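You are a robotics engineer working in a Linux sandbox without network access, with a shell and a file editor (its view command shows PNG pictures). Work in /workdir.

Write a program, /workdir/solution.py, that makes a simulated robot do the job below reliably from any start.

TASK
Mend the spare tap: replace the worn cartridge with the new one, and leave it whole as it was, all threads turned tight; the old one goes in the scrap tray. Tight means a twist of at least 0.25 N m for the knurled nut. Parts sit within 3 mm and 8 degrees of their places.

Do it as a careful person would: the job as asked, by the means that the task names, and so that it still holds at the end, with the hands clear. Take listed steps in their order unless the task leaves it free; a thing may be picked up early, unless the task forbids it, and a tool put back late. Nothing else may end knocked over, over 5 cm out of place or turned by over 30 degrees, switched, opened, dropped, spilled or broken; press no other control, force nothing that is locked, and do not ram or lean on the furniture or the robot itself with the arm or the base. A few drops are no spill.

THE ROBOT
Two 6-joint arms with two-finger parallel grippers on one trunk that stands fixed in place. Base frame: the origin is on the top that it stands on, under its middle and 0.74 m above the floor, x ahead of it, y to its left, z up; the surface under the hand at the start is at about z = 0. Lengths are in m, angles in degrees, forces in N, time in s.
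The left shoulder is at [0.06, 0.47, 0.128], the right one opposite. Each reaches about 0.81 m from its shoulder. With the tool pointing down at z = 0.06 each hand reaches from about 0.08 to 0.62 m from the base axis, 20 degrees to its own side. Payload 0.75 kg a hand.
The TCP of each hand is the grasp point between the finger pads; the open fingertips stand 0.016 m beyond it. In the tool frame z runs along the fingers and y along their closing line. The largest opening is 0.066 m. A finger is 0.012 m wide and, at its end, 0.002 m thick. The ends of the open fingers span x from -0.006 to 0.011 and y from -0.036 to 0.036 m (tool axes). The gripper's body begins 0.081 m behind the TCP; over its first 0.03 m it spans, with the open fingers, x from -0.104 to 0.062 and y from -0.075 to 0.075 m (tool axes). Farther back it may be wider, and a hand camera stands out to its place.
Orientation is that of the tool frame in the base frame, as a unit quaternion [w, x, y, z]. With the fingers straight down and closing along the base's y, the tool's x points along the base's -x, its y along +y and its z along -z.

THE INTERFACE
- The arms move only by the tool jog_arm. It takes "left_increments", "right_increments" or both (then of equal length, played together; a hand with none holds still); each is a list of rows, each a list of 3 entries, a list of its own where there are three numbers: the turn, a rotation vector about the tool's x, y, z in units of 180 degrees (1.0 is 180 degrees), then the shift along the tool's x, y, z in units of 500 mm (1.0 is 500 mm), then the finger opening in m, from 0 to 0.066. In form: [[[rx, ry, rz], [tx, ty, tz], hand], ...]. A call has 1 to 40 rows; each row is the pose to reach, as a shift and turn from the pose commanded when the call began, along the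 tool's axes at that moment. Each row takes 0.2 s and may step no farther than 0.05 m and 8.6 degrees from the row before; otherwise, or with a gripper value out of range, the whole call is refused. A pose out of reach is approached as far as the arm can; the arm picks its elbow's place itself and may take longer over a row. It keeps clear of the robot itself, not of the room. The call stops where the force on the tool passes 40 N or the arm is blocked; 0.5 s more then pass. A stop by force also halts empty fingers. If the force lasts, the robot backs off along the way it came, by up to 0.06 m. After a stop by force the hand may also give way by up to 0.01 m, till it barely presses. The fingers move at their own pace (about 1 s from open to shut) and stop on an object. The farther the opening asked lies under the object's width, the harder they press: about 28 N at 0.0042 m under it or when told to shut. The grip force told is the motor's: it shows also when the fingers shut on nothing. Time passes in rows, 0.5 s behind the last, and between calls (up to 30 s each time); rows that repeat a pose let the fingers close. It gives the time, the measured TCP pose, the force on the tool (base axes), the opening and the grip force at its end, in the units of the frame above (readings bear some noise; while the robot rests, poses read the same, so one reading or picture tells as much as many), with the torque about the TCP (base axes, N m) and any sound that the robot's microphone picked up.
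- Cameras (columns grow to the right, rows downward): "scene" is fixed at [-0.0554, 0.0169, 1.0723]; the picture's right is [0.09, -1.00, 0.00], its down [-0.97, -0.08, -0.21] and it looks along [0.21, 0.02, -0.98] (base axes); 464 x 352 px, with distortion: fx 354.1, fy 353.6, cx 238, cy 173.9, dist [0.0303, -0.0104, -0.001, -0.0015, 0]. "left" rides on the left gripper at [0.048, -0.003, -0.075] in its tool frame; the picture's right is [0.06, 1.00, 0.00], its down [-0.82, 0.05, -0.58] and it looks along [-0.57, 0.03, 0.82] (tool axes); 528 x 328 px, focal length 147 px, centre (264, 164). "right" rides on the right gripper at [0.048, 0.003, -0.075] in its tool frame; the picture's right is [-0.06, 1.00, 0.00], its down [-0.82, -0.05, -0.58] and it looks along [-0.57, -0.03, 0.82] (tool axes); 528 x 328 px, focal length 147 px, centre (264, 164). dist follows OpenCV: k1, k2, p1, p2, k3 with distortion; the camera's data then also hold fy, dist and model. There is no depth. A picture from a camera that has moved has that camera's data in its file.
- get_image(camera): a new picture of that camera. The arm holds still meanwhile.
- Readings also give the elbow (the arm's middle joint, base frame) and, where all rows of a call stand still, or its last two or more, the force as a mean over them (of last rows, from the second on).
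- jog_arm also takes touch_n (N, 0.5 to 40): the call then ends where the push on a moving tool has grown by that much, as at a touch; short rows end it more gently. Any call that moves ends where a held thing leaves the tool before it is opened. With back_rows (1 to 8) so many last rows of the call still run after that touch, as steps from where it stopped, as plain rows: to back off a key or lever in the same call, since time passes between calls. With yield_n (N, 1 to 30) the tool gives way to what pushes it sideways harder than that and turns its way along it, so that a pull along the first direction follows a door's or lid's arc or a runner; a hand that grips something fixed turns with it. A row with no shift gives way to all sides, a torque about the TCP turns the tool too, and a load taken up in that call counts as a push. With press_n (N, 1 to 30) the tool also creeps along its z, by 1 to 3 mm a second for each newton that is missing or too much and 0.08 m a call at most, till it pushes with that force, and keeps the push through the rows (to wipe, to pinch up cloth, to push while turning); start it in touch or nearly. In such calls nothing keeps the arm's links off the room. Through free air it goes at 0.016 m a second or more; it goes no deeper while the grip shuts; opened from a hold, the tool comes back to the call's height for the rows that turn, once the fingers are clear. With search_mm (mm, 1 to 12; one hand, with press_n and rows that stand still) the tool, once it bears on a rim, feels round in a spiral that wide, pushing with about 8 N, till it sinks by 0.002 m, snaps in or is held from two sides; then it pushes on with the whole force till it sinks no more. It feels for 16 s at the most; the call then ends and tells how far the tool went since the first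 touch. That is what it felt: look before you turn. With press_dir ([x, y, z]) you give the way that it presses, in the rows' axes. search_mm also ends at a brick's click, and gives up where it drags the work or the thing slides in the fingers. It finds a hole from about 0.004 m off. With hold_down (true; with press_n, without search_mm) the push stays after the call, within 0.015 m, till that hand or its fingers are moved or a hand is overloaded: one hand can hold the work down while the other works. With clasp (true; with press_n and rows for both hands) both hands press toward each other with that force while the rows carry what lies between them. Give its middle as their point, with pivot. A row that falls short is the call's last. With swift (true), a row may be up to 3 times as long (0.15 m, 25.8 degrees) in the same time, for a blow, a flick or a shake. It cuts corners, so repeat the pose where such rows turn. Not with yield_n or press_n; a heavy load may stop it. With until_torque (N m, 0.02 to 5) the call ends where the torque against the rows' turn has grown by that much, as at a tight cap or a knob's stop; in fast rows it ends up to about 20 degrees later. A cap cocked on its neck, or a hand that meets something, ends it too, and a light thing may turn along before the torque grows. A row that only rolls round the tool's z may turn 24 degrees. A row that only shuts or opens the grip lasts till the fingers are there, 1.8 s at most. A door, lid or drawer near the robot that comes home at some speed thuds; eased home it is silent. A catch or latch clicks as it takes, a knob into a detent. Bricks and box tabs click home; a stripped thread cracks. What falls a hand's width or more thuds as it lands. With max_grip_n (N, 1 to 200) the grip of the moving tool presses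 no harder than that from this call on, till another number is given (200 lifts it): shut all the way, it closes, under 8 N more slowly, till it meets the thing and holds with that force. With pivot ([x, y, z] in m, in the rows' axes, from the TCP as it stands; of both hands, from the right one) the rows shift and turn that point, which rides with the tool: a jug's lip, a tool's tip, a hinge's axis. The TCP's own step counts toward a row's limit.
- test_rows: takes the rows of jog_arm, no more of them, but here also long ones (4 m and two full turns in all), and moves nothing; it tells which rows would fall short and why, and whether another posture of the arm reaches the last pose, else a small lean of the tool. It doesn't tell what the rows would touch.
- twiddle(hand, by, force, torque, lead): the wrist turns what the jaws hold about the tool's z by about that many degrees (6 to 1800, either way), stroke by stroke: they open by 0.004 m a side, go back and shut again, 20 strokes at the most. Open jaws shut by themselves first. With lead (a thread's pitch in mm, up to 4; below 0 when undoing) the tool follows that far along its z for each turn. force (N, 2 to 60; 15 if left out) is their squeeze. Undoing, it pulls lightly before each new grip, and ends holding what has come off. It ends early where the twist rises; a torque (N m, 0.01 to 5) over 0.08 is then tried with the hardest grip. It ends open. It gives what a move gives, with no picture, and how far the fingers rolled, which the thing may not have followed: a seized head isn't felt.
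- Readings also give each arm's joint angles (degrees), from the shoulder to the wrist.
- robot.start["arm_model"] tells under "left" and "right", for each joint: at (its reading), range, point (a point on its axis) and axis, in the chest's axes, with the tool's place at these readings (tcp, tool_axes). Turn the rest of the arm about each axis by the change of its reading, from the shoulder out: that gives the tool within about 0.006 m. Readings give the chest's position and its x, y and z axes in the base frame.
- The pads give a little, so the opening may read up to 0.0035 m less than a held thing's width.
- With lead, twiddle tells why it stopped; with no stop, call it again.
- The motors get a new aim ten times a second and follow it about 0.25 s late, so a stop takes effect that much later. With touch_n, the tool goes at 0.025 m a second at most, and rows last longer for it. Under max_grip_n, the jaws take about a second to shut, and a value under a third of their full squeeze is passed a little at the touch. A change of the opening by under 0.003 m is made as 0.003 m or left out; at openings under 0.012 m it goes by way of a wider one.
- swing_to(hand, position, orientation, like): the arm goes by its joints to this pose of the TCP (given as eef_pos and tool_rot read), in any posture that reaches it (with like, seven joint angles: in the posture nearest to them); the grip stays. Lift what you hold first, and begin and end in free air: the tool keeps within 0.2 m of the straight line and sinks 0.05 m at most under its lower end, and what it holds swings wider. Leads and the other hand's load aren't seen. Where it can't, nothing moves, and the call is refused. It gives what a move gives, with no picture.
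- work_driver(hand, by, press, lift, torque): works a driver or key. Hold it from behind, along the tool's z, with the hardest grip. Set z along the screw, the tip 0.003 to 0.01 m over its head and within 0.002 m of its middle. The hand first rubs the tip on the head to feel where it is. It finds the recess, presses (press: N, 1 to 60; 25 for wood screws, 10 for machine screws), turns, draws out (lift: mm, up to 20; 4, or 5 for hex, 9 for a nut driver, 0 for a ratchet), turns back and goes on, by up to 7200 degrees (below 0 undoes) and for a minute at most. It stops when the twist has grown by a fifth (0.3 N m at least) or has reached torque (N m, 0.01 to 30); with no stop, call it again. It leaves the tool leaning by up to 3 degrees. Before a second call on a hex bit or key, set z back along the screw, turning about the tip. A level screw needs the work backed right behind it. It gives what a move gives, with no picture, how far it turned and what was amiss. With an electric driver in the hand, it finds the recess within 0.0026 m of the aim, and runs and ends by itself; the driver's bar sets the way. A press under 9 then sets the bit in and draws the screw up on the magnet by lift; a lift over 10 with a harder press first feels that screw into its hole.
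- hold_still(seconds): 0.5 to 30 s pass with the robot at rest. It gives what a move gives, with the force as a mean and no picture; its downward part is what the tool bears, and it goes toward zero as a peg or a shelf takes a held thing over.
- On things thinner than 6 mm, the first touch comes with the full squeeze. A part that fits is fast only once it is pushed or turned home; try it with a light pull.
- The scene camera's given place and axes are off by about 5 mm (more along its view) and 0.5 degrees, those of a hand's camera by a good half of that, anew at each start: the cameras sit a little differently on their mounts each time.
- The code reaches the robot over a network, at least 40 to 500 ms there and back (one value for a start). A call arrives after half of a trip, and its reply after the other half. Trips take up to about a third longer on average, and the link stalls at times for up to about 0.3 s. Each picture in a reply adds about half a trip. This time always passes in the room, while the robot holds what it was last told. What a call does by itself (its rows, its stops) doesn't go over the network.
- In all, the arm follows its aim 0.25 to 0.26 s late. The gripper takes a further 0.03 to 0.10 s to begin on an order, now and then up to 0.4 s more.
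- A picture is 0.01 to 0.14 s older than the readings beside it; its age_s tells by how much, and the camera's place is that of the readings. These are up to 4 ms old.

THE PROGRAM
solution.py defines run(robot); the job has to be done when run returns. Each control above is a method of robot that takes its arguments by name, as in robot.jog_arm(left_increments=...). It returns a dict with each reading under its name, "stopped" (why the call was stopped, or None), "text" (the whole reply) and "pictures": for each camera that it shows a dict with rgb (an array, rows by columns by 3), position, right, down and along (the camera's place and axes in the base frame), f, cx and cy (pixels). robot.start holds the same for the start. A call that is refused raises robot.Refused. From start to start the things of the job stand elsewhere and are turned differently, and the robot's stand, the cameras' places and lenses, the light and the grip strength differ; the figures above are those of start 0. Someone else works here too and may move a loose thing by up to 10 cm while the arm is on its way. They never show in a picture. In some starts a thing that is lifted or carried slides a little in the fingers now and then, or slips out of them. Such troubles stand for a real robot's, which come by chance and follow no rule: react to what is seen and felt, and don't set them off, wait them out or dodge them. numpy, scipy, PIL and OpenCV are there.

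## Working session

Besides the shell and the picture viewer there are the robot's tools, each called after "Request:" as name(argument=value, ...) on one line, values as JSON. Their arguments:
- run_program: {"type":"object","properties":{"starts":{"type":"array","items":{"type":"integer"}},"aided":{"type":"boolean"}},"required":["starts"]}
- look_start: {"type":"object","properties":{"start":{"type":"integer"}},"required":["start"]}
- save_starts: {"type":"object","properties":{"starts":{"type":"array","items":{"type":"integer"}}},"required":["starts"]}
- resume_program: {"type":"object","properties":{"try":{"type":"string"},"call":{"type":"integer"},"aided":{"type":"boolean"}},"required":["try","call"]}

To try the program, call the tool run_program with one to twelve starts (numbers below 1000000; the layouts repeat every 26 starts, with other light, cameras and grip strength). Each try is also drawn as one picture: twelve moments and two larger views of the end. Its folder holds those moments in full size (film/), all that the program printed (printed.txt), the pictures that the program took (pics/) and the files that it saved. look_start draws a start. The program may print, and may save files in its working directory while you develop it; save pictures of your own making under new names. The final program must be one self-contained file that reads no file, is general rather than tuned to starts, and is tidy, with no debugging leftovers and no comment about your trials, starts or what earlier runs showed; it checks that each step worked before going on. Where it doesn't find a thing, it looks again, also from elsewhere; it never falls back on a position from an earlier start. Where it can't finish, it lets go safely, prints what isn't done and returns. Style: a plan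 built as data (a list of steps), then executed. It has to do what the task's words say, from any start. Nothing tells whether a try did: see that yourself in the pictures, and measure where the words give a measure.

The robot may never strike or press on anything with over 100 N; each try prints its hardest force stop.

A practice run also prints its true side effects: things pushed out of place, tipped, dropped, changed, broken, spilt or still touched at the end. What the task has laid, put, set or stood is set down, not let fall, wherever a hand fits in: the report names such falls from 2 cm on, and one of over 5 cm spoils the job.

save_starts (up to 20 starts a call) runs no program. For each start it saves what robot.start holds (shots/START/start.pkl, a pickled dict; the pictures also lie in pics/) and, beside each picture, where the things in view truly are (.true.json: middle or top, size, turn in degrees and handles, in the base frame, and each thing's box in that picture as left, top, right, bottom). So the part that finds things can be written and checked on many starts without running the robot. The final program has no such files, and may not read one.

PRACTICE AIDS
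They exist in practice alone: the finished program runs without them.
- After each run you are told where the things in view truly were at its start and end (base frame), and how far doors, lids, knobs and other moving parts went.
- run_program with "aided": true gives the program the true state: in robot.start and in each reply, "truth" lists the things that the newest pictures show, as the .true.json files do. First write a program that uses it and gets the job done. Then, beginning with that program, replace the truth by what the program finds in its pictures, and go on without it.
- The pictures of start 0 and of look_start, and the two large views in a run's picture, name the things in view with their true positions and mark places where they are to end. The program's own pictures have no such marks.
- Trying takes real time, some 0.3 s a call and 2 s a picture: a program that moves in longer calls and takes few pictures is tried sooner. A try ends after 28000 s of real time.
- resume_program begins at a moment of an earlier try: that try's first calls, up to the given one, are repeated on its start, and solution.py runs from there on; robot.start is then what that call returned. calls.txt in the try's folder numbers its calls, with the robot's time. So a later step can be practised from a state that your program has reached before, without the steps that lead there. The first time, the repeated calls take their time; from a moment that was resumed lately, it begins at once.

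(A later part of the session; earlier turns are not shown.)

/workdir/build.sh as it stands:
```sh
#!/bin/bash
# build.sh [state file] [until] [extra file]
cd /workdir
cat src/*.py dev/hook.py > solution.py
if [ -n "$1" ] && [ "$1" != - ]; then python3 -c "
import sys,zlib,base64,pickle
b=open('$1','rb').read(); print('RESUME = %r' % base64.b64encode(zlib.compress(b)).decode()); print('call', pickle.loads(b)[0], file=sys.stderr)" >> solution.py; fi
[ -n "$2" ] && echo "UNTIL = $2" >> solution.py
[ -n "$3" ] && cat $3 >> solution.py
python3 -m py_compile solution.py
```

View /workdir/tmp/a.png

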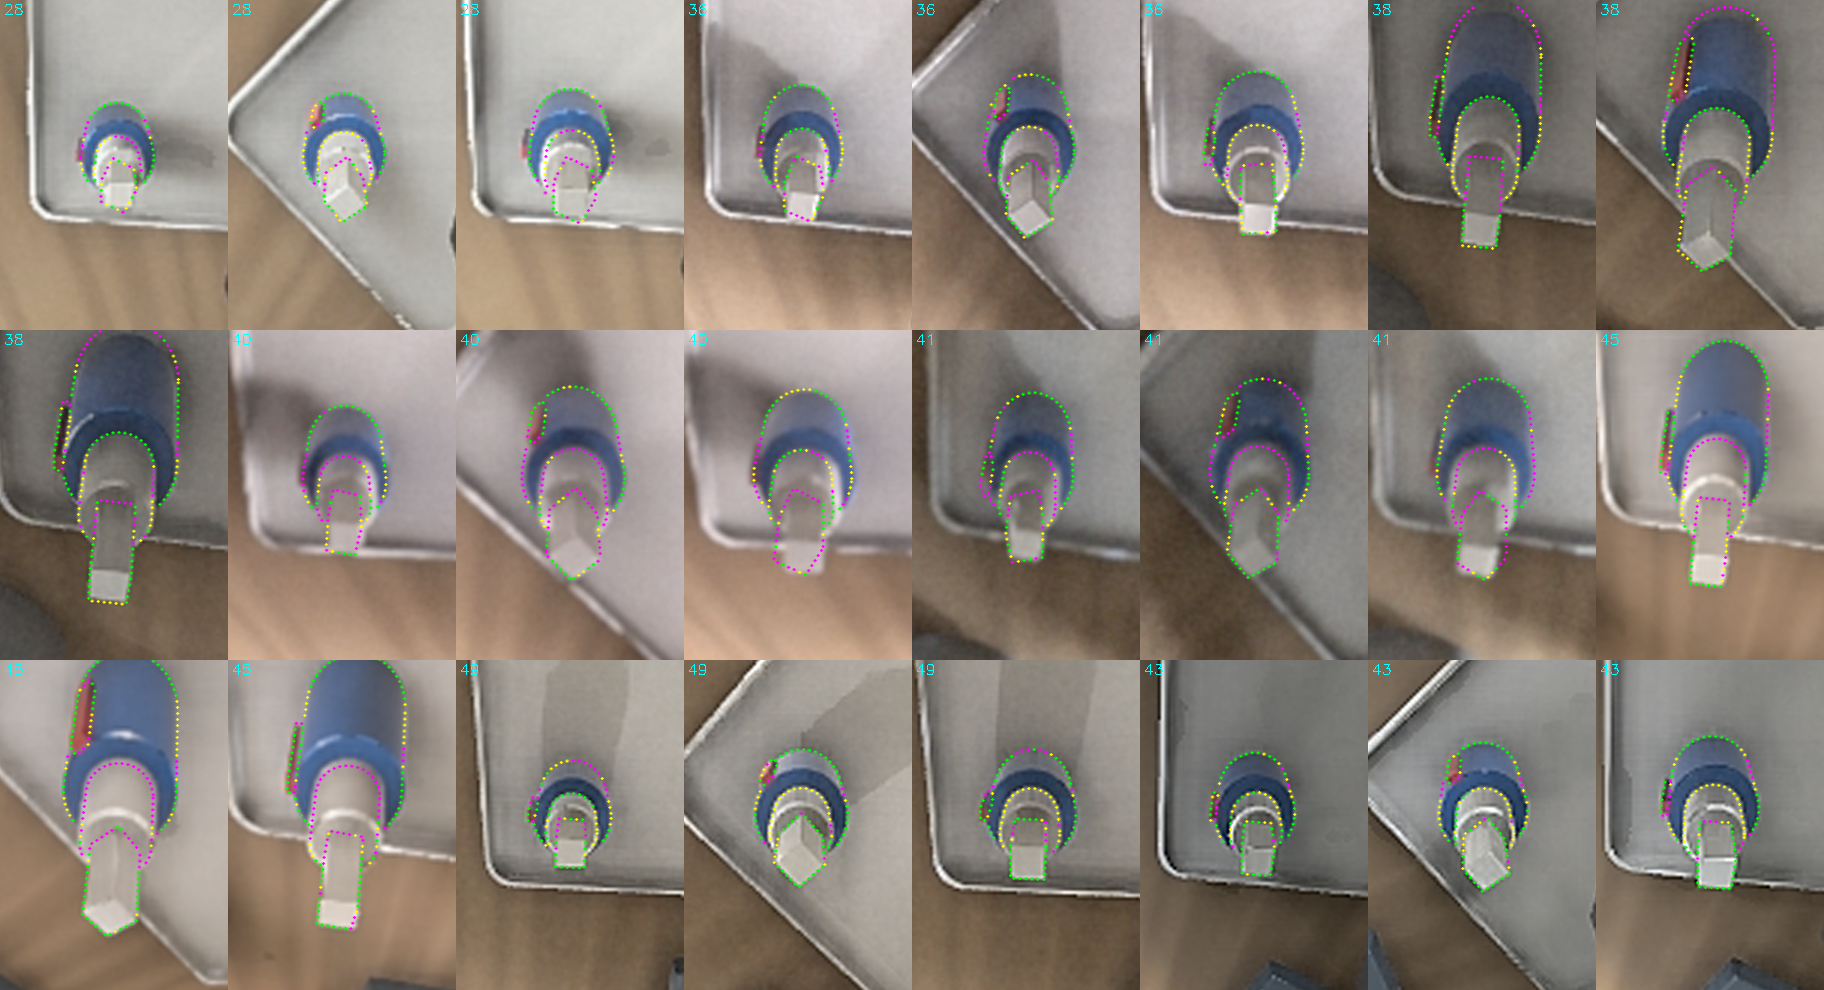

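```bash
cd /workdir && wc -l src/*.py dev/hook.py build.sh tmp/off.py && cat src/a_head.py src/b_models.py
```

```text
   78 src/a_head.py
   97 src/b_models.py
  236 src/c_vision.py
  154 src/d_arm.py
  198 src/e_job.py
   82 dev/hook.py
   10 build.sh
   31 tmp/off.py
  886 total
"""Mends the spare tap: takes it apart, scraps the worn cartridge, fits the new one, rebuilds it.

Lengths are in m and angles in degrees. Poses are 4 x 4 matrices in the base frame. Each thing
is located by fitting a model of its edges to a picture from the hand that works on it.
"""
import math
from collections import namedtuple

import cv2
import numpy as np
from scipy.spatial.transform import Rotation


class Trouble(Exception):
    """A step did not work."""


# ---------------------------------------------------------------- poses

UP = np.array([0., 0., 1.])


def pose(rotation=None, position=(0, 0, 0)):
    matrix = np.eye(4)
    matrix[:3, :3] = np.eye(3) if rotation is None else rotation
    matrix[:3, 3] = position
    return matrix


def shift(x=0., y=0., z=0.):
    return pose(None, (x, y, z))


def turn(vector, about=(0, 0, 0)):
    """The turn by a rotation vector (degrees) about a point."""
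    rotation = Rotation.from_rotvec(np.radians(vector)).as_matrix()
    return pose(rotation, np.asarray(about) - rotation @ about)


def inverse(matrix):
    return pose(matrix[:3, :3].T, -matrix[:3, :3].T @ matrix[:3, 3])


def carried(matrix, points):
    return np.asarray(points) @ matrix[:3, :3].T + matrix[:3, 3]


def turn_of(matrix):
    return np.degrees(Rotation.from_matrix(matrix[:3, :3]).as_rotvec())


def between(first, last, share):
    way, roll = (last - first)[:3, 3], turn_of(last @ inverse(first))
    return shift(*way * share) @ turn(roll * share, first[:3, 3]) @ first


def yaw_of(matrix):
    return math.degrees(math.atan2(matrix[1, 0] - matrix[0, 1], matrix[0, 0] + matrix[1, 1]))


def lean_of(matrix):
    """The rotation vector that would stand a pose upright."""
    axis = np.cross(matrix[:3, 2], UP)
    return axis * math.degrees(math.atan2(np.linalg.norm(axis), matrix[2, 2])) / max(np.linalg.norm(axis), 1e-9)


def standing(position, yaw=0.):
    return shift(*position) @ turn(UP * yaw)


def pointing_down(yaw=0., pitch=0.):
    """The tool's turn: fingers down, hand camera behind, fingers swung ahead by pitch."""
    return turn(UP * yaw) @ turn([0, 180 - pitch, 0])


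def wrapped(angle):
    return (angle + 180) % 360 - 180

# ---------------------------------------------------------------- models
# A thing's frame lies under its axis, at its foot; spout, lever and rib point along -x.
# A contrast weighs the picture's planes, inside less outside; its last entry tells if the sign counts.

ANY, BLUE, GREY = (3, 3, 3, 5, 0), (5, 0, 0, 0, 1), (3, 0, 0, -4, 1)
RED, GOLD, HOLE = (0, 5, -3, 0, 1), (0, 0, 5, 0, 1), (-3, 0, 0, 4, 1)

Solid = namedtuple('Solid', 'name corners outline lines', defaults=(None, ()))
Part = namedtuple('Part', 'name solids seat height grip width entry keyed', defaults=(False,))


def circle(radius, height):
    angles = np.linspace(0, 2 * np.pi, 49)
    return np.column_stack([radius * np.cos(angles), radius * np.sin(angles), np.full(49, height)])


def cylinder(radius, foot, top):
    return np.vstack([circle(radius, foot), circle(radius, top)])


def box(xs, ys, zs):
    return np.array([[x, y, z] for x in xs for y in ys for z in zs], float)


def placed(place, solids):
    return [Solid(name, carried(place, corners), outline, [(carried(place, line), kind) for line, kind in lines])
            for name, corners, outline, lines in solids]


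def only(solids, *names):
    """The solids of other names keep no edges: they merely hide what lies behind them."""
    return [solid if solid.name in names else Solid(solid.name, solid.corners) for solid in solids]


def fingers(opening):
    """The two fingers, in the tool frame."""
    edge = np.array([[.015, .0177, -.02], [.0076, .0021, .016], [.0076, .0003, .016],
                     [-.002, .0003, .016], [-.0162, .004, -.025]]) + [0, opening / 2, 0]
    root = box((-.023, .02), (opening / 2 + .008, opening / 2 + .03), (-.045,))
    return [Solid('finger', np.vstack([edge, root]) * [1, side, 1], None, [(edge * [1, side, 1], GREY)])
            for side in (-1, 1)]


def cartridge(foot=0.):
    """As much of a cartridge as stands above foot."""
    pieces = [(.034, Solid('cartridge', cylinder(.015, foot, .034), ANY)),
              (.034, Solid('rib', box((-.017, -.015), (-.002, .002), (max(foot, .012), .034)), RED)),
              (.052, Solid('cartridge', cylinder(.009, max(foot, .034), .052), ANY)),
              (.074, Solid('cartridge', box((-.0045, .0045), (-.0045, .0045), (max(foot, .052), .074)), ANY))]
    return [solid for top, solid in pieces if top > foot]


# seat: the height of its foot on the tap; grip: where the fingers take it, over its foot;
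# entry: how far over its seat it meets the narrowest fit.
WORN = Part('worn cartridge', cartridge(), .107, .074, .046, .018, .026)
NEW = Part('new cartridge', cartridge(), .107, .074, .064, .009, .026, True)
WASHER = Part('thrust washer', [Solid('washer', cylinder(.016, 0, .004), GREY, [(circle(.0101, .004), HOLE)])],
              .141, .004, .0075, .032, .018)
NUT = Part('knurled nut', [Solid('nut', cylinder(.0228, 0, .025), GOLD, [(circle(.01, .025), ANY)])],
           .123, .025, .010, .046, .014)
RING = Part('limiter ring', [Solid('ring', cylinder(.0141, 0, .008), RED, [(circle(.0095, .008), ANY)])],
            .148, .008, .0085, .028, .011)
DOME = Part('dome cover', [Solid('dome', np.vstack([cylinder(.0265, 0, .041), circle(.0215, .047)]), ANY,
                                 [(circle(.0265, .041), ANY), (circle(.0215, .047), ANY), (circle(.0112, .047), ANY)])],
            .115, .047, .021, .053, .018)
HANDLE = Part('mixer handle', [Solid('handle', cylinder(.019, 0, .02)),
                               Solid('handle', box((-.08, -.018), (-.008, .008), (.017, .0205)), ANY),
                               Solid('handle', cylinder(.019, .018, .024), None, [(circle(.0186, .0235), ANY)])],
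              .166, .024, .0095, .038, .0155, True)
STACK = [WASHER, NUT, RING, DOME, HANDLE]
DROOP = turn([0, -3, 0])
PITCH = .0015

BODY = [Solid('plate', box((-.06, .06), (-.075, .075), (0, .016)), BLUE),
        Solid('body', cylinder(.0315, .016, .021), ANY),
        Solid('spout', box((-.119, -.02), (-.013, .013), (.06, .09))),
        Solid('body', cylinder(.0258, .09, .115), None, [(circle(.0258, .115), ANY)])]
NECK = Solid('body', cylinder(.019, .115, .133), GOLD, [(circle(.0163, .133), ANY)])


def tap_model(mounted):
    """What shows of the tap with these parts on it, from the bottom up."""
    def seated(part, solids=None):
        return placed(shift(z=part.seat), solids or part.solids)

    if not mounted:
        return BODY + [NECK]
    if DOME in mounted:
        top = seated(HANDLE, placed(DROOP, HANDLE.solids)) if HANDLE in mounted else seated(NEW, cartridge(.054))
        return BODY[:3] + seated(DOME) + top
    solids = BODY + (seated(NUT) if NUT in mounted else [NECK._replace(lines=())] + seated(NEW, cartridge(.026)[:2]))
    top = mounted[-1]
    if top in (WASHER, RING):
        solids = solids + seated(top)
    return solids + seated(NEW, cartridge(top.seat + top.height - NEW.seat if top in STACK else .034))
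```

```bash
cd /workdir && cat src/c_vision.py
```

```text
# ---------------------------------------------------------------- pictures

Fit = namedtuple('Fit', 'support pose')
CELL = .003
TABLE = np.stack(np.meshgrid(np.arange(-.03, .55, CELL), np.arange(-.6, .6, CELL), [0], indexing='ij'), -1)[:, :, 0]
MIDDLE = (TABLE[..., 0] > 0) & (TABLE[..., 0] < .4) & (abs(TABLE[..., 1]) < .45)


def best(fits):
    return max(fits, key=lambda fit: fit.support)


class View:
    """A picture as planes of coolness, redness, yellowness and light, and its camera's pose."""

    def __init__(self, picture):
        red, green, blue = cv2.split(cv2.GaussianBlur(picture['rgb'].astype(np.float32), (0, 0), .6))
        self.planes = np.dstack([(blue - red) / (blue + red + 12), (red - green) / (red + green + 12),
                                 (green - blue) / (green + blue + 12), np.sqrt((red + green + blue) / 765)])
        axes = np.column_stack([picture['right'], picture['down'], picture['along']])
        self.camera = pose(Rotation.from_matrix(axes).as_matrix(), picture['position'])
        self.focal = picture['f']
        self.middle = np.array([picture['cx'], picture['cy']]) - .5
        self.hidden = np.zeros(red.shape, np.uint8)

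    def project(self, place, points):
        """Pixels and depths of points that are given in the frame place."""
        local = carried(inverse(self.camera) @ place, points)
        depth = np.maximum(local[..., 2:], .004)
        return self.focal * local[..., :2] / depth + self.middle, depth

    def sample(self, pixels):
        flat = pixels.reshape(-1, pixels.shape[-2], 2).astype(np.float32)
        values = cv2.remap(self.planes, flat[..., 0], flat[..., 1], cv2.INTER_LINEAR, borderMode=cv2.BORDER_REPLICATE)
        return values.reshape(pixels.shape[:-1] + (4,))

    def visible(self, pixels, hidden):
        height, width = hidden.shape
        shown = (pixels > 2).all(-1) & (pixels < [width - 3, height - 3]).all(-1)
        column, row = np.rint(pixels[shown]).astype(int).T
        shown[shown] = hidden[row, column] == 0
        return shown

    def hide(self, place, solids, hidden=None):
        """Leaves what lies behind these solids out of the fits to come."""
        hidden = self.hidden if hidden is None else hidden
        for solid in solids:
            hull = cv2.convexHull(np.rint(self.project(place, solid.corners)[0]).astype(np.int32))
            cv2.fillConvexPoly(hidden, hull, 1)
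            cv2.polylines(hidden, [hull], True, 1, 2)

    def edges(self, place, solids, gap=2.):
        """Points on the model's visible edges: position, pixel, outward normal, contrast, solid's number."""
        hidden = self.hidden.copy()
        found = [(np.zeros((0, 3)), np.zeros((0, 2)), np.zeros((0, 2)), np.zeros((0, 5)), np.zeros(0, int))]
        for number, solid in reversed(list(enumerate(solids))):
            lines = list(solid.lines)
            if solid.outline:
                hull = cv2.convexHull(self.project(place, solid.corners)[0].astype(np.float32), returnPoints=False)
                lines.append((solid.corners[np.r_[hull[:, 0], hull[0]]], solid.outline))
            for line, contrast in lines:
                start, depth = self.project(place, line)
                run = np.diff(start, axis=0)
                length = np.linalg.norm(run, axis=1) + 1e-9
                passed = np.r_[0, np.cumsum(length)]
                along = np.arange(gap / 2, min(passed[-1], 4000), gap)
                side = np.searchsorted(passed, along) - 1
                share = ((along - passed[side]) / length[side])[:, None]
                pixels = start[side] + run[side] * share
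                share = share * depth[side] / (share * depth[side] + (1 - share) * depth[side + 1])
                points = line[side] * (1 - share) + line[side + 1] * share
                sense = np.sign(cv2.contourArea(start.astype(np.float32), oriented=True))
                normals = run[side][:, ::-1] * [sense, -sense] / length[side, None]
                shown = self.visible(pixels, hidden)
                found.append((points[shown], pixels[shown], normals[shown],
                              np.tile(contrast, (shown.sum(), 1)), np.full(shown.sum(), number)))
            self.hide(place, [solid], hidden)
        return [np.concatenate(column) for column in zip(*found)]

    def strength(self, pixels, normals, contrast):
        """How much the picture looks like the wanted edge at these pixels."""
        step = (self.sample(pixels - .8 * normals) - self.sample(pixels + .8 * normals)) * contrast[..., :4]
        return np.where(contrast[..., 4], step.sum(-1), np.linalg.norm(step, axis=-1))

    def nearest_edge(self, pixels, normals, contrast, reach):
        """The distance along each normal to the likeliest edge, and that edge's weight."""
        steps = np.arange(-reach - .5, reach + .51, .25)
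        values = self.strength(pixels[:, None] + normals[:, None] * steps[:, None], normals[:, None], contrast[:, None])
        middle = values[:, 2:-2]
        peaks = (middle >= values[:, 1:-3]) & (middle > values[:, 3:-1]) & (middle > 0)
        best = np.argmax(peaks * middle * np.exp(-.5 * (steps[2:-2] / reach) ** 2), 1)
        rows = np.arange(len(best))
        before, top, behind = (values[rows, best + k] for k in (0, 2, 4))
        finer = np.clip(.25 * (before - behind) / np.minimum(before - 2 * top + behind, -1e-6), -.3, .3)
        return steps[best + 2] + finer, peaks[rows, best] * np.clip(top / .4, 0, 1) ** 2

    def slide(self, place, solids, reach):
        """Slides the model level by up to reach: its best score and pose."""
        points, _, normals, contrast, _ = self.edges(place, solids, 3.)
        if len(points) < 12:
            return Fit(0., place)
        few = slice(None, None, 1 + len(points) // 120)
        points, normals, contrast = carried(place, points[few]), normals[few], contrast[few]
        stride = self.project(np.eye(4), points)[1].mean() / self.focal
        span = np.arange(-round(reach / stride), round(reach / stride) + 1) * stride
        moves = np.stack(np.meshgrid(span, span, [0]), -1).reshape(-1, 1, 3)
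        pixels = self.project(np.eye(4), points + moves)[0]
        values = np.clip(self.strength(pixels, normals, contrast) / .6, -.3, 1)
        scores = np.where(self.visible(pixels, self.hidden), values, .2).mean(1)
        return Fit(scores.max(), shift(*moves[np.argmax(scores), 0]) @ place)

    def fit(self, place, solids, spread, pivot, expected=None, reaches=(3, 2, 1.5, 1.5)):
        """Fits a pose to the edges; spread is how far it may shift and turn (about pivot) from expected."""
        def moved(change):
            return shift(*change[:3]) @ turn(change[3:], pivot) @ expected

        expected = place if expected is None else expected
        spread = np.asarray(spread, float)
        offset = place @ inverse(expected)
        change = np.r_[carried(offset, pivot) - pivot, turn_of(offset)]
        for reach in reaches:
            points, pixels, normals, contrast, owner = self.edges(moved(change), solids)
            if len(points) < 12:
                return Fit(0., expected)
            misses, weights = self.nearest_edge(pixels, normals, contrast, reach)
            slopes = np.column_stack([((self.project(moved(change + nudge), points)[0] - pixels) * normals).sum(1)
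                                      for nudge in np.diag(spread) / 1000]) * 1000
            step = np.zeros(6)
            for softness in (1., .6, .4, .3, .3):
                trust = weights / (1 + ((misses - slopes @ step) / (reach * softness)) ** 2)
                step = np.linalg.solve(slopes.T @ (slopes * trust[:, None]) + np.eye(6),
                                       slopes.T @ (trust * misses) - change / spread)
            change = change + step * spread
        agreeing = np.sqrt(weights) * (abs(misses - slopes @ step) < .8)
        self.last = pixels, normals, misses - slopes @ step, weights, owner, points
        return Fit(agreeing.mean(), moved(change))

    def from_above(self, height):
        """The picture laid on a level plane over the table, each plane less the wood's; and where it shows."""
        pixels, depth = self.project(shift(z=height), TABLE)
        shown = self.visible(pixels, self.hidden) & (depth[..., 0] > .02)
        planes = self.sample(pixels)
        warm = shown & (planes[..., 0] < -.1) & (planes[..., 1] < .25)
        if not warm.any():
            raise Trouble('the table does not show')
        return planes - np.median(planes[warm], 0), shown

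    def patch(self, tint, size, height, yaws):
        """The rectangle on the table that stands out most by its tint: its score and pose."""
        planes, shown = self.from_above(height)
        colour = np.clip(planes @ tint[:4] + tint[4], 0, 1) * shown
        fits = []
        for yaw in yaws:
            means = []
            for kernel in footprint(size, yaw), footprint(np.add(size, .04), yaw) - footprint(size, yaw):
                seen = cv2.filter2D(shown.astype(float), -1, kernel, borderType=cv2.BORDER_CONSTANT)
                means.append(cv2.filter2D(colour, -1, kernel, borderType=cv2.BORDER_CONSTANT)
                             / np.maximum(seen, .9 * kernel.sum()))
            scores = (means[0] - means[1]) * MIDDLE
            fits.append(Fit(scores.max(), standing(TABLE[np.unravel_index(np.argmax(scores), scores.shape)], yaw)))
        return best(fits)


class Table:
    """Where the wood is bare, and where something grey and large may stand up from it."""

    def __init__(self):
        self.bare, self.grey = np.zeros((2,) + TABLE.shape[:2], bool)

    def note(self, view, anew=False):
        """Adds a picture; where anew is set, it overrules those before."""
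        planes, shown = view.from_above(0)
        tints = cv2.GaussianBlur(planes, (0, 0), 1.5)[..., :3]
        wooden = ((tints > [-.13, -.07, -.047]) & (tints < [.12, .09, .06])).all(-1)
        self.bare = self.bare & ~(shown & anew) | shown & wooden
        self.grey |= shown & (tints[..., 1] < .03) & (tints[..., 2] < -.047)

    def room(self, part, tap, parked, margin):
        """Where the part could stand with room for the fingers and the gripper's body."""
        free = self.bare.astype(np.uint8)
        for place, solids in [(tap, BODY)] + parked:
            for solid in placed(place, solids):
                cells = np.rint((solid.corners - TABLE[0, 0])[:, 1::-1] / CELL).astype(np.int32)
                cv2.fillConvexPoly(free, cv2.convexHull(cells), 0)
        ahead, aside = (np.add([.016, .027], part.width / 2 + margin) / CELL).astype(int)
        behind = int((.095 + margin) / CELL) if part is HANDLE else ahead
        free = cv2.erode(free, np.ones((behind + ahead, 2 * aside)), anchor=(aside, behind))
        offset = TABLE - tap[:3, 3]
        tall = (self.grey & ~self.bare & (offset[..., 0] > .08)).astype(np.uint8)
        tall = cv2.dilate(cv2.morphologyEx(tall, cv2.MORPH_OPEN, np.ones((12, 12))), np.ones((17, 63)), anchor=(31, 0))
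        return (free > tall) & (np.linalg.norm(offset, axis=-1) > .135) & (offset[..., 0] > -.03)

    def spot(self, arm, part, tap, parked):
        """The place to park a part: on the arm's side of the tap, and near to it."""
        out = np.linalg.norm((TABLE - arm.shoulder)[..., :2], axis=-1)
        aside = TABLE[..., 1] * arm.outward
        handy = (out > .25) & (out < .5) & (TABLE[..., 0] < .46) & (aside < .43) & (aside > tap[1, 3] * arm.outward)
        for margin in .008, .003:
            spots = TABLE[handy & self.room(part, tap, parked, margin)]
            if len(spots):
                return shift(*spots[np.argmin(np.linalg.norm(spots - tap[:3, 3], axis=1))])
        raise Trouble(f'there is no room for the {part.name}')


def footprint(size, yaw=0.):
    """A turned rectangle as a mask with the table's grid."""
    span = np.arange(-44, 45) * CELL
    local = carried(turn(-UP * yaw), np.stack(np.meshgrid(span, span, [0], indexing='ij'), -1)[:, :, 0])
    return (abs(local[..., :2]) <= np.divide(size, 2)).all(-1).astype(float)




def fit_tap(view, guess, mounted, reach, yaws=(0,), rise=.004):
    """Fits the tap: first its plate, then its top, whose offset from the plate tells its lean."""
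    model = tap_model(mounted)
    plate, top = only(model, 'plate'), only(model[:3]) + model[3:]
    place = best(view.slide(guess @ turn(UP * yaw), plate, reach) for yaw in yaws).pose
    place = view.fit(place, plate, [.01, .01, rise / 4, .3, .3, 5], place[:3, 3], reaches=(4, 3, 2)).pose
    fits = []
    for raised in place, shift(z=-rise) @ place, shift(z=rise) @ place:
        aside = (view.slide(raised, top, min(reach, .016)).pose - raised)[:3, 3]
        leaning = turn(np.degrees(np.cross(UP, aside) / .14), raised[:3, 3]) @ raised
        fits.append(view.fit(leaning, model, [.01, .01, rise / 4, 4, 4, 4], carried(place, UP * .14)))
    return best(fits)


def fit_part(view, guess, part, reach, rise=.002, yaws=(0,)):
    """Fits a part that stands on the table or the tap."""
    fits = []
    for raised in guess, shift(z=-rise) @ guess, shift(z=rise) @ guess:
        place = best(view.slide(raised @ turn(UP * yaw), part.solids, reach) for yaw in yaws).pose
        fits.append(view.fit(place, part.solids, [.005, .005, rise / 2, 1, 1, 5 if part.keyed else .01],
                             carried(place, UP * part.grip)))
    return best(fits)
```

```bash
cd /workdir && cat src/d_arm.py
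```

```text
# ---------------------------------------------------------------- arms

OPEN = .066
CRUISE = .24
TUCKED = .16  # near the shoulder, a higher hand would swing the elbow out over the table's edge


class Arm:
    """One arm with its hand and camera.

    The hand truly leans against what the motors read, and the camera sits a little off its given
    place. Both are measured in pictures, and pose is the reading with that lean put right.
    """

    def __init__(self, robot, side):
        start = robot.start
        self.robot, self.side = robot, side
        self.outward = 1 if side == 'left' else -1
        self.model = start['arm_model'][side]
        self.shoulder = np.add(start['chest position'], self.model['point'][1])
        joints = [self.model['point'][k] for k in (1, 3, 5)] + [self.model['tcp']]
        self.lengths = np.linalg.norm(np.diff(joints, axis=0), axis=1)
        self.lean = np.eye(3)
        self.opening = OPEN
        self.part = self.hold = None
        self.note(start)
        view = View(start['pictures'][side])
        view.camera = self.given_mount = inverse(self.reading) @ view.camera
        model = fingers(self.width)
        found = view.fit(view.slide(np.eye(4), model, .007).pose, model, [.0025] * 3 + [.3] * 3,
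                         view.camera[:3, 3], np.eye(4), (5, 3, 2, 1.5))
        self.mount = inverse(found.pose) @ self.given_mount

    def note(self, reply):
        w, x, y, z = reply[f'{self.side}_tool_rot']
        self.reading = pose(Rotation.from_quat([x, y, z, w]).as_matrix(), reply[f'{self.side}_eef_pos'])
        self.width = reply[f'{self.side}_width']
        self.angles = np.array(reply[f'{self.side}_joint angles'])
        self.reply = reply

    @property
    def pose(self):
        return pose(self.lean @ self.reading[:3, :3], self.reading[:3, 3])

    @property
    def height(self):
        return self.reading[2, 3]

    def look(self):
        view = View(self.robot.get_image(camera=self.side)['pictures'][self.side])
        self.reading = view.camera @ inverse(self.given_mount)
        view.camera = self.pose @ self.mount
        view.hide(self.pose, fingers(self.width))
        return view

    def rows(self, changes):
        return {f'{self.side}_increments': [[(turn_of(change) / 180).tolist(), (change[:3, 3] * 2).tolist(), self.opening]
                                            for change in changes]}

    def changes(self, targets):
        return [inverse(self.reading) @ pose(self.lean.T @ target[:3, :3], target[:3, 3]) for target in targets]

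    def play(self, changes, **options):
        """Runs rows, given as changes of the tool frame; tells whether they were stopped."""
        self.note(self.robot.jog_arm(**self.rows(changes), **options))
        if self.part and self.width < self.part.width - .005:
            lost, self.part = self.part, None
            raise Trouble(f'the {lost.name} has left the fingers')
        return bool(self.reply['stopped'])

    def wrist(self, place):
        """Where the wrist is, seen from the shoulder, with the tool at place."""
        return carried(place, -UP * self.lengths[2]) - self.shoulder

    def spans(self, place):
        """Whether the arm is long enough for a pose without being stretched out."""
        return np.linalg.norm(self.wrist(place)) < sum(self.lengths[:2]) - .012

    def reaches(self, *targets):
        """Whether the arm can go straight from pose to pose."""
        return 'fall short' not in self.robot.test_rows(**self.rows(self.changes(targets)))['text']

    def move(self, *waypoints, pace=.03, **options):
        """Goes straight from waypoint to waypoint, by at most pace a row."""
        targets = [self.pose]
        for waypoint in waypoints:
            start = targets[-1]
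            change = inverse(start) @ waypoint
            count = math.ceil(max(np.linalg.norm(change[:3, 3]) / pace, np.linalg.norm(turn_of(change)) / 8, 1))
            targets += [between(start, waypoint, (row + 1) / count) for row in range(count)]
        changes = [np.eye(4)] + self.changes(targets[1:])
        return any(self.play([inverse(changes[first]) @ change for change in changes[first + 1:first + 41]], **options)
                   for first in range(0, len(changes) - 1, 40))

    def travel(self, target):
        """Goes over everything on the table and comes down to target; the joints' slack is then taken up."""
        def above(place, least):
            tucked = np.linalg.norm(self.wrist(place)[:2]) < .31
            return shift(z=max(TUCKED if tucked else CRUISE, least) - place[2, 3]) @ place

        first, last = above(self.pose, self.height), above(target, target[2, 3] + .012)
        middle = between(first, last, .5)
        way = [first, shift(z=max(CRUISE - middle[2, 3], 0)) @ middle, last]
        if np.linalg.norm((first - last)[:2, 3]) < .04:
            way = [shift(z=max(self.height - target[2, 3], .012)) @ target]
        if self.move(*way) or self.move(target):
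            raise Trouble(f'the {self.side} arm was stopped on its way')

    def grip(self, opening):
        self.opening = opening
        self.play([np.eye(4)])

    def lower(self, target, steer=True):
        """Sinks to target in steps that grow shorter, steering on the way; tells how far above it was held up."""
        owed = 0.
        while self.height > target[2, 3] + .0006 and owed < .005:
            before = self.pose
            left = self.height - target[2, 3]
            step = min(left, np.clip(left / 3, .0025, .01))
            aside = (target[:2, 3] - before[:2, 3]) * .7 * steer
            roll = turn_of(target @ inverse(before)) * .7 * steer
            if self.move(shift(*aside, -step) @ turn(roll, before[:3, 3]) @ before):
                break
            sunk = before[2, 3] - self.height
            owed = 0. if sunk > .4 * step else owed + max(step, .0015) - sunk
        return self.height - target[2, 3]

    def roll(self, degrees, advance=0., pace=8., **options):
        """Rolls the tool about its own axis, and shifts it along that axis."""
        count = max(math.ceil(abs(degrees) / pace), 1)
        return self.play([shift(z=advance * share) @ turn(UP * degrees * share)
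                          for share in np.arange(1, count + 1) / count], **options)

    def wind(self, angle):
        """Rolls the wrist to this angle from the middle of its range."""
        sense = np.sign(np.dot(self.model['axis'][6], self.model['tool_axes'][2]))
        self.roll(angle - sense * self.angles[6], pace=23.)

    def straighten(self, place):
        """Takes the hand's lean from a thing that must stand upright; gives that thing's pose put right."""
        correction = turn(lean_of(place), self.reading[:3, 3])
        self.lean = correction[:3, :3] @ self.lean
        return correction @ place

    def jacobian(self):
        """The tool's shift and turn (rad) for a unit turn of each of the six joints."""
        place, axes = np.eye(4), []
        for angle, at, point, axis in zip(self.angles, *(self.model[key] for key in ('at', 'point', 'axis'))):
            if np.any(axis):
                axes.append((carried(place, point), place[:3, :3] @ axis))
                place = place @ turn(np.multiply(axis, angle - at), point)
        tool = carried(place, self.model['tcp'])
        return np.transpose([np.r_[np.cross(axis, tool - point), axis] for point, axis in axes])
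```

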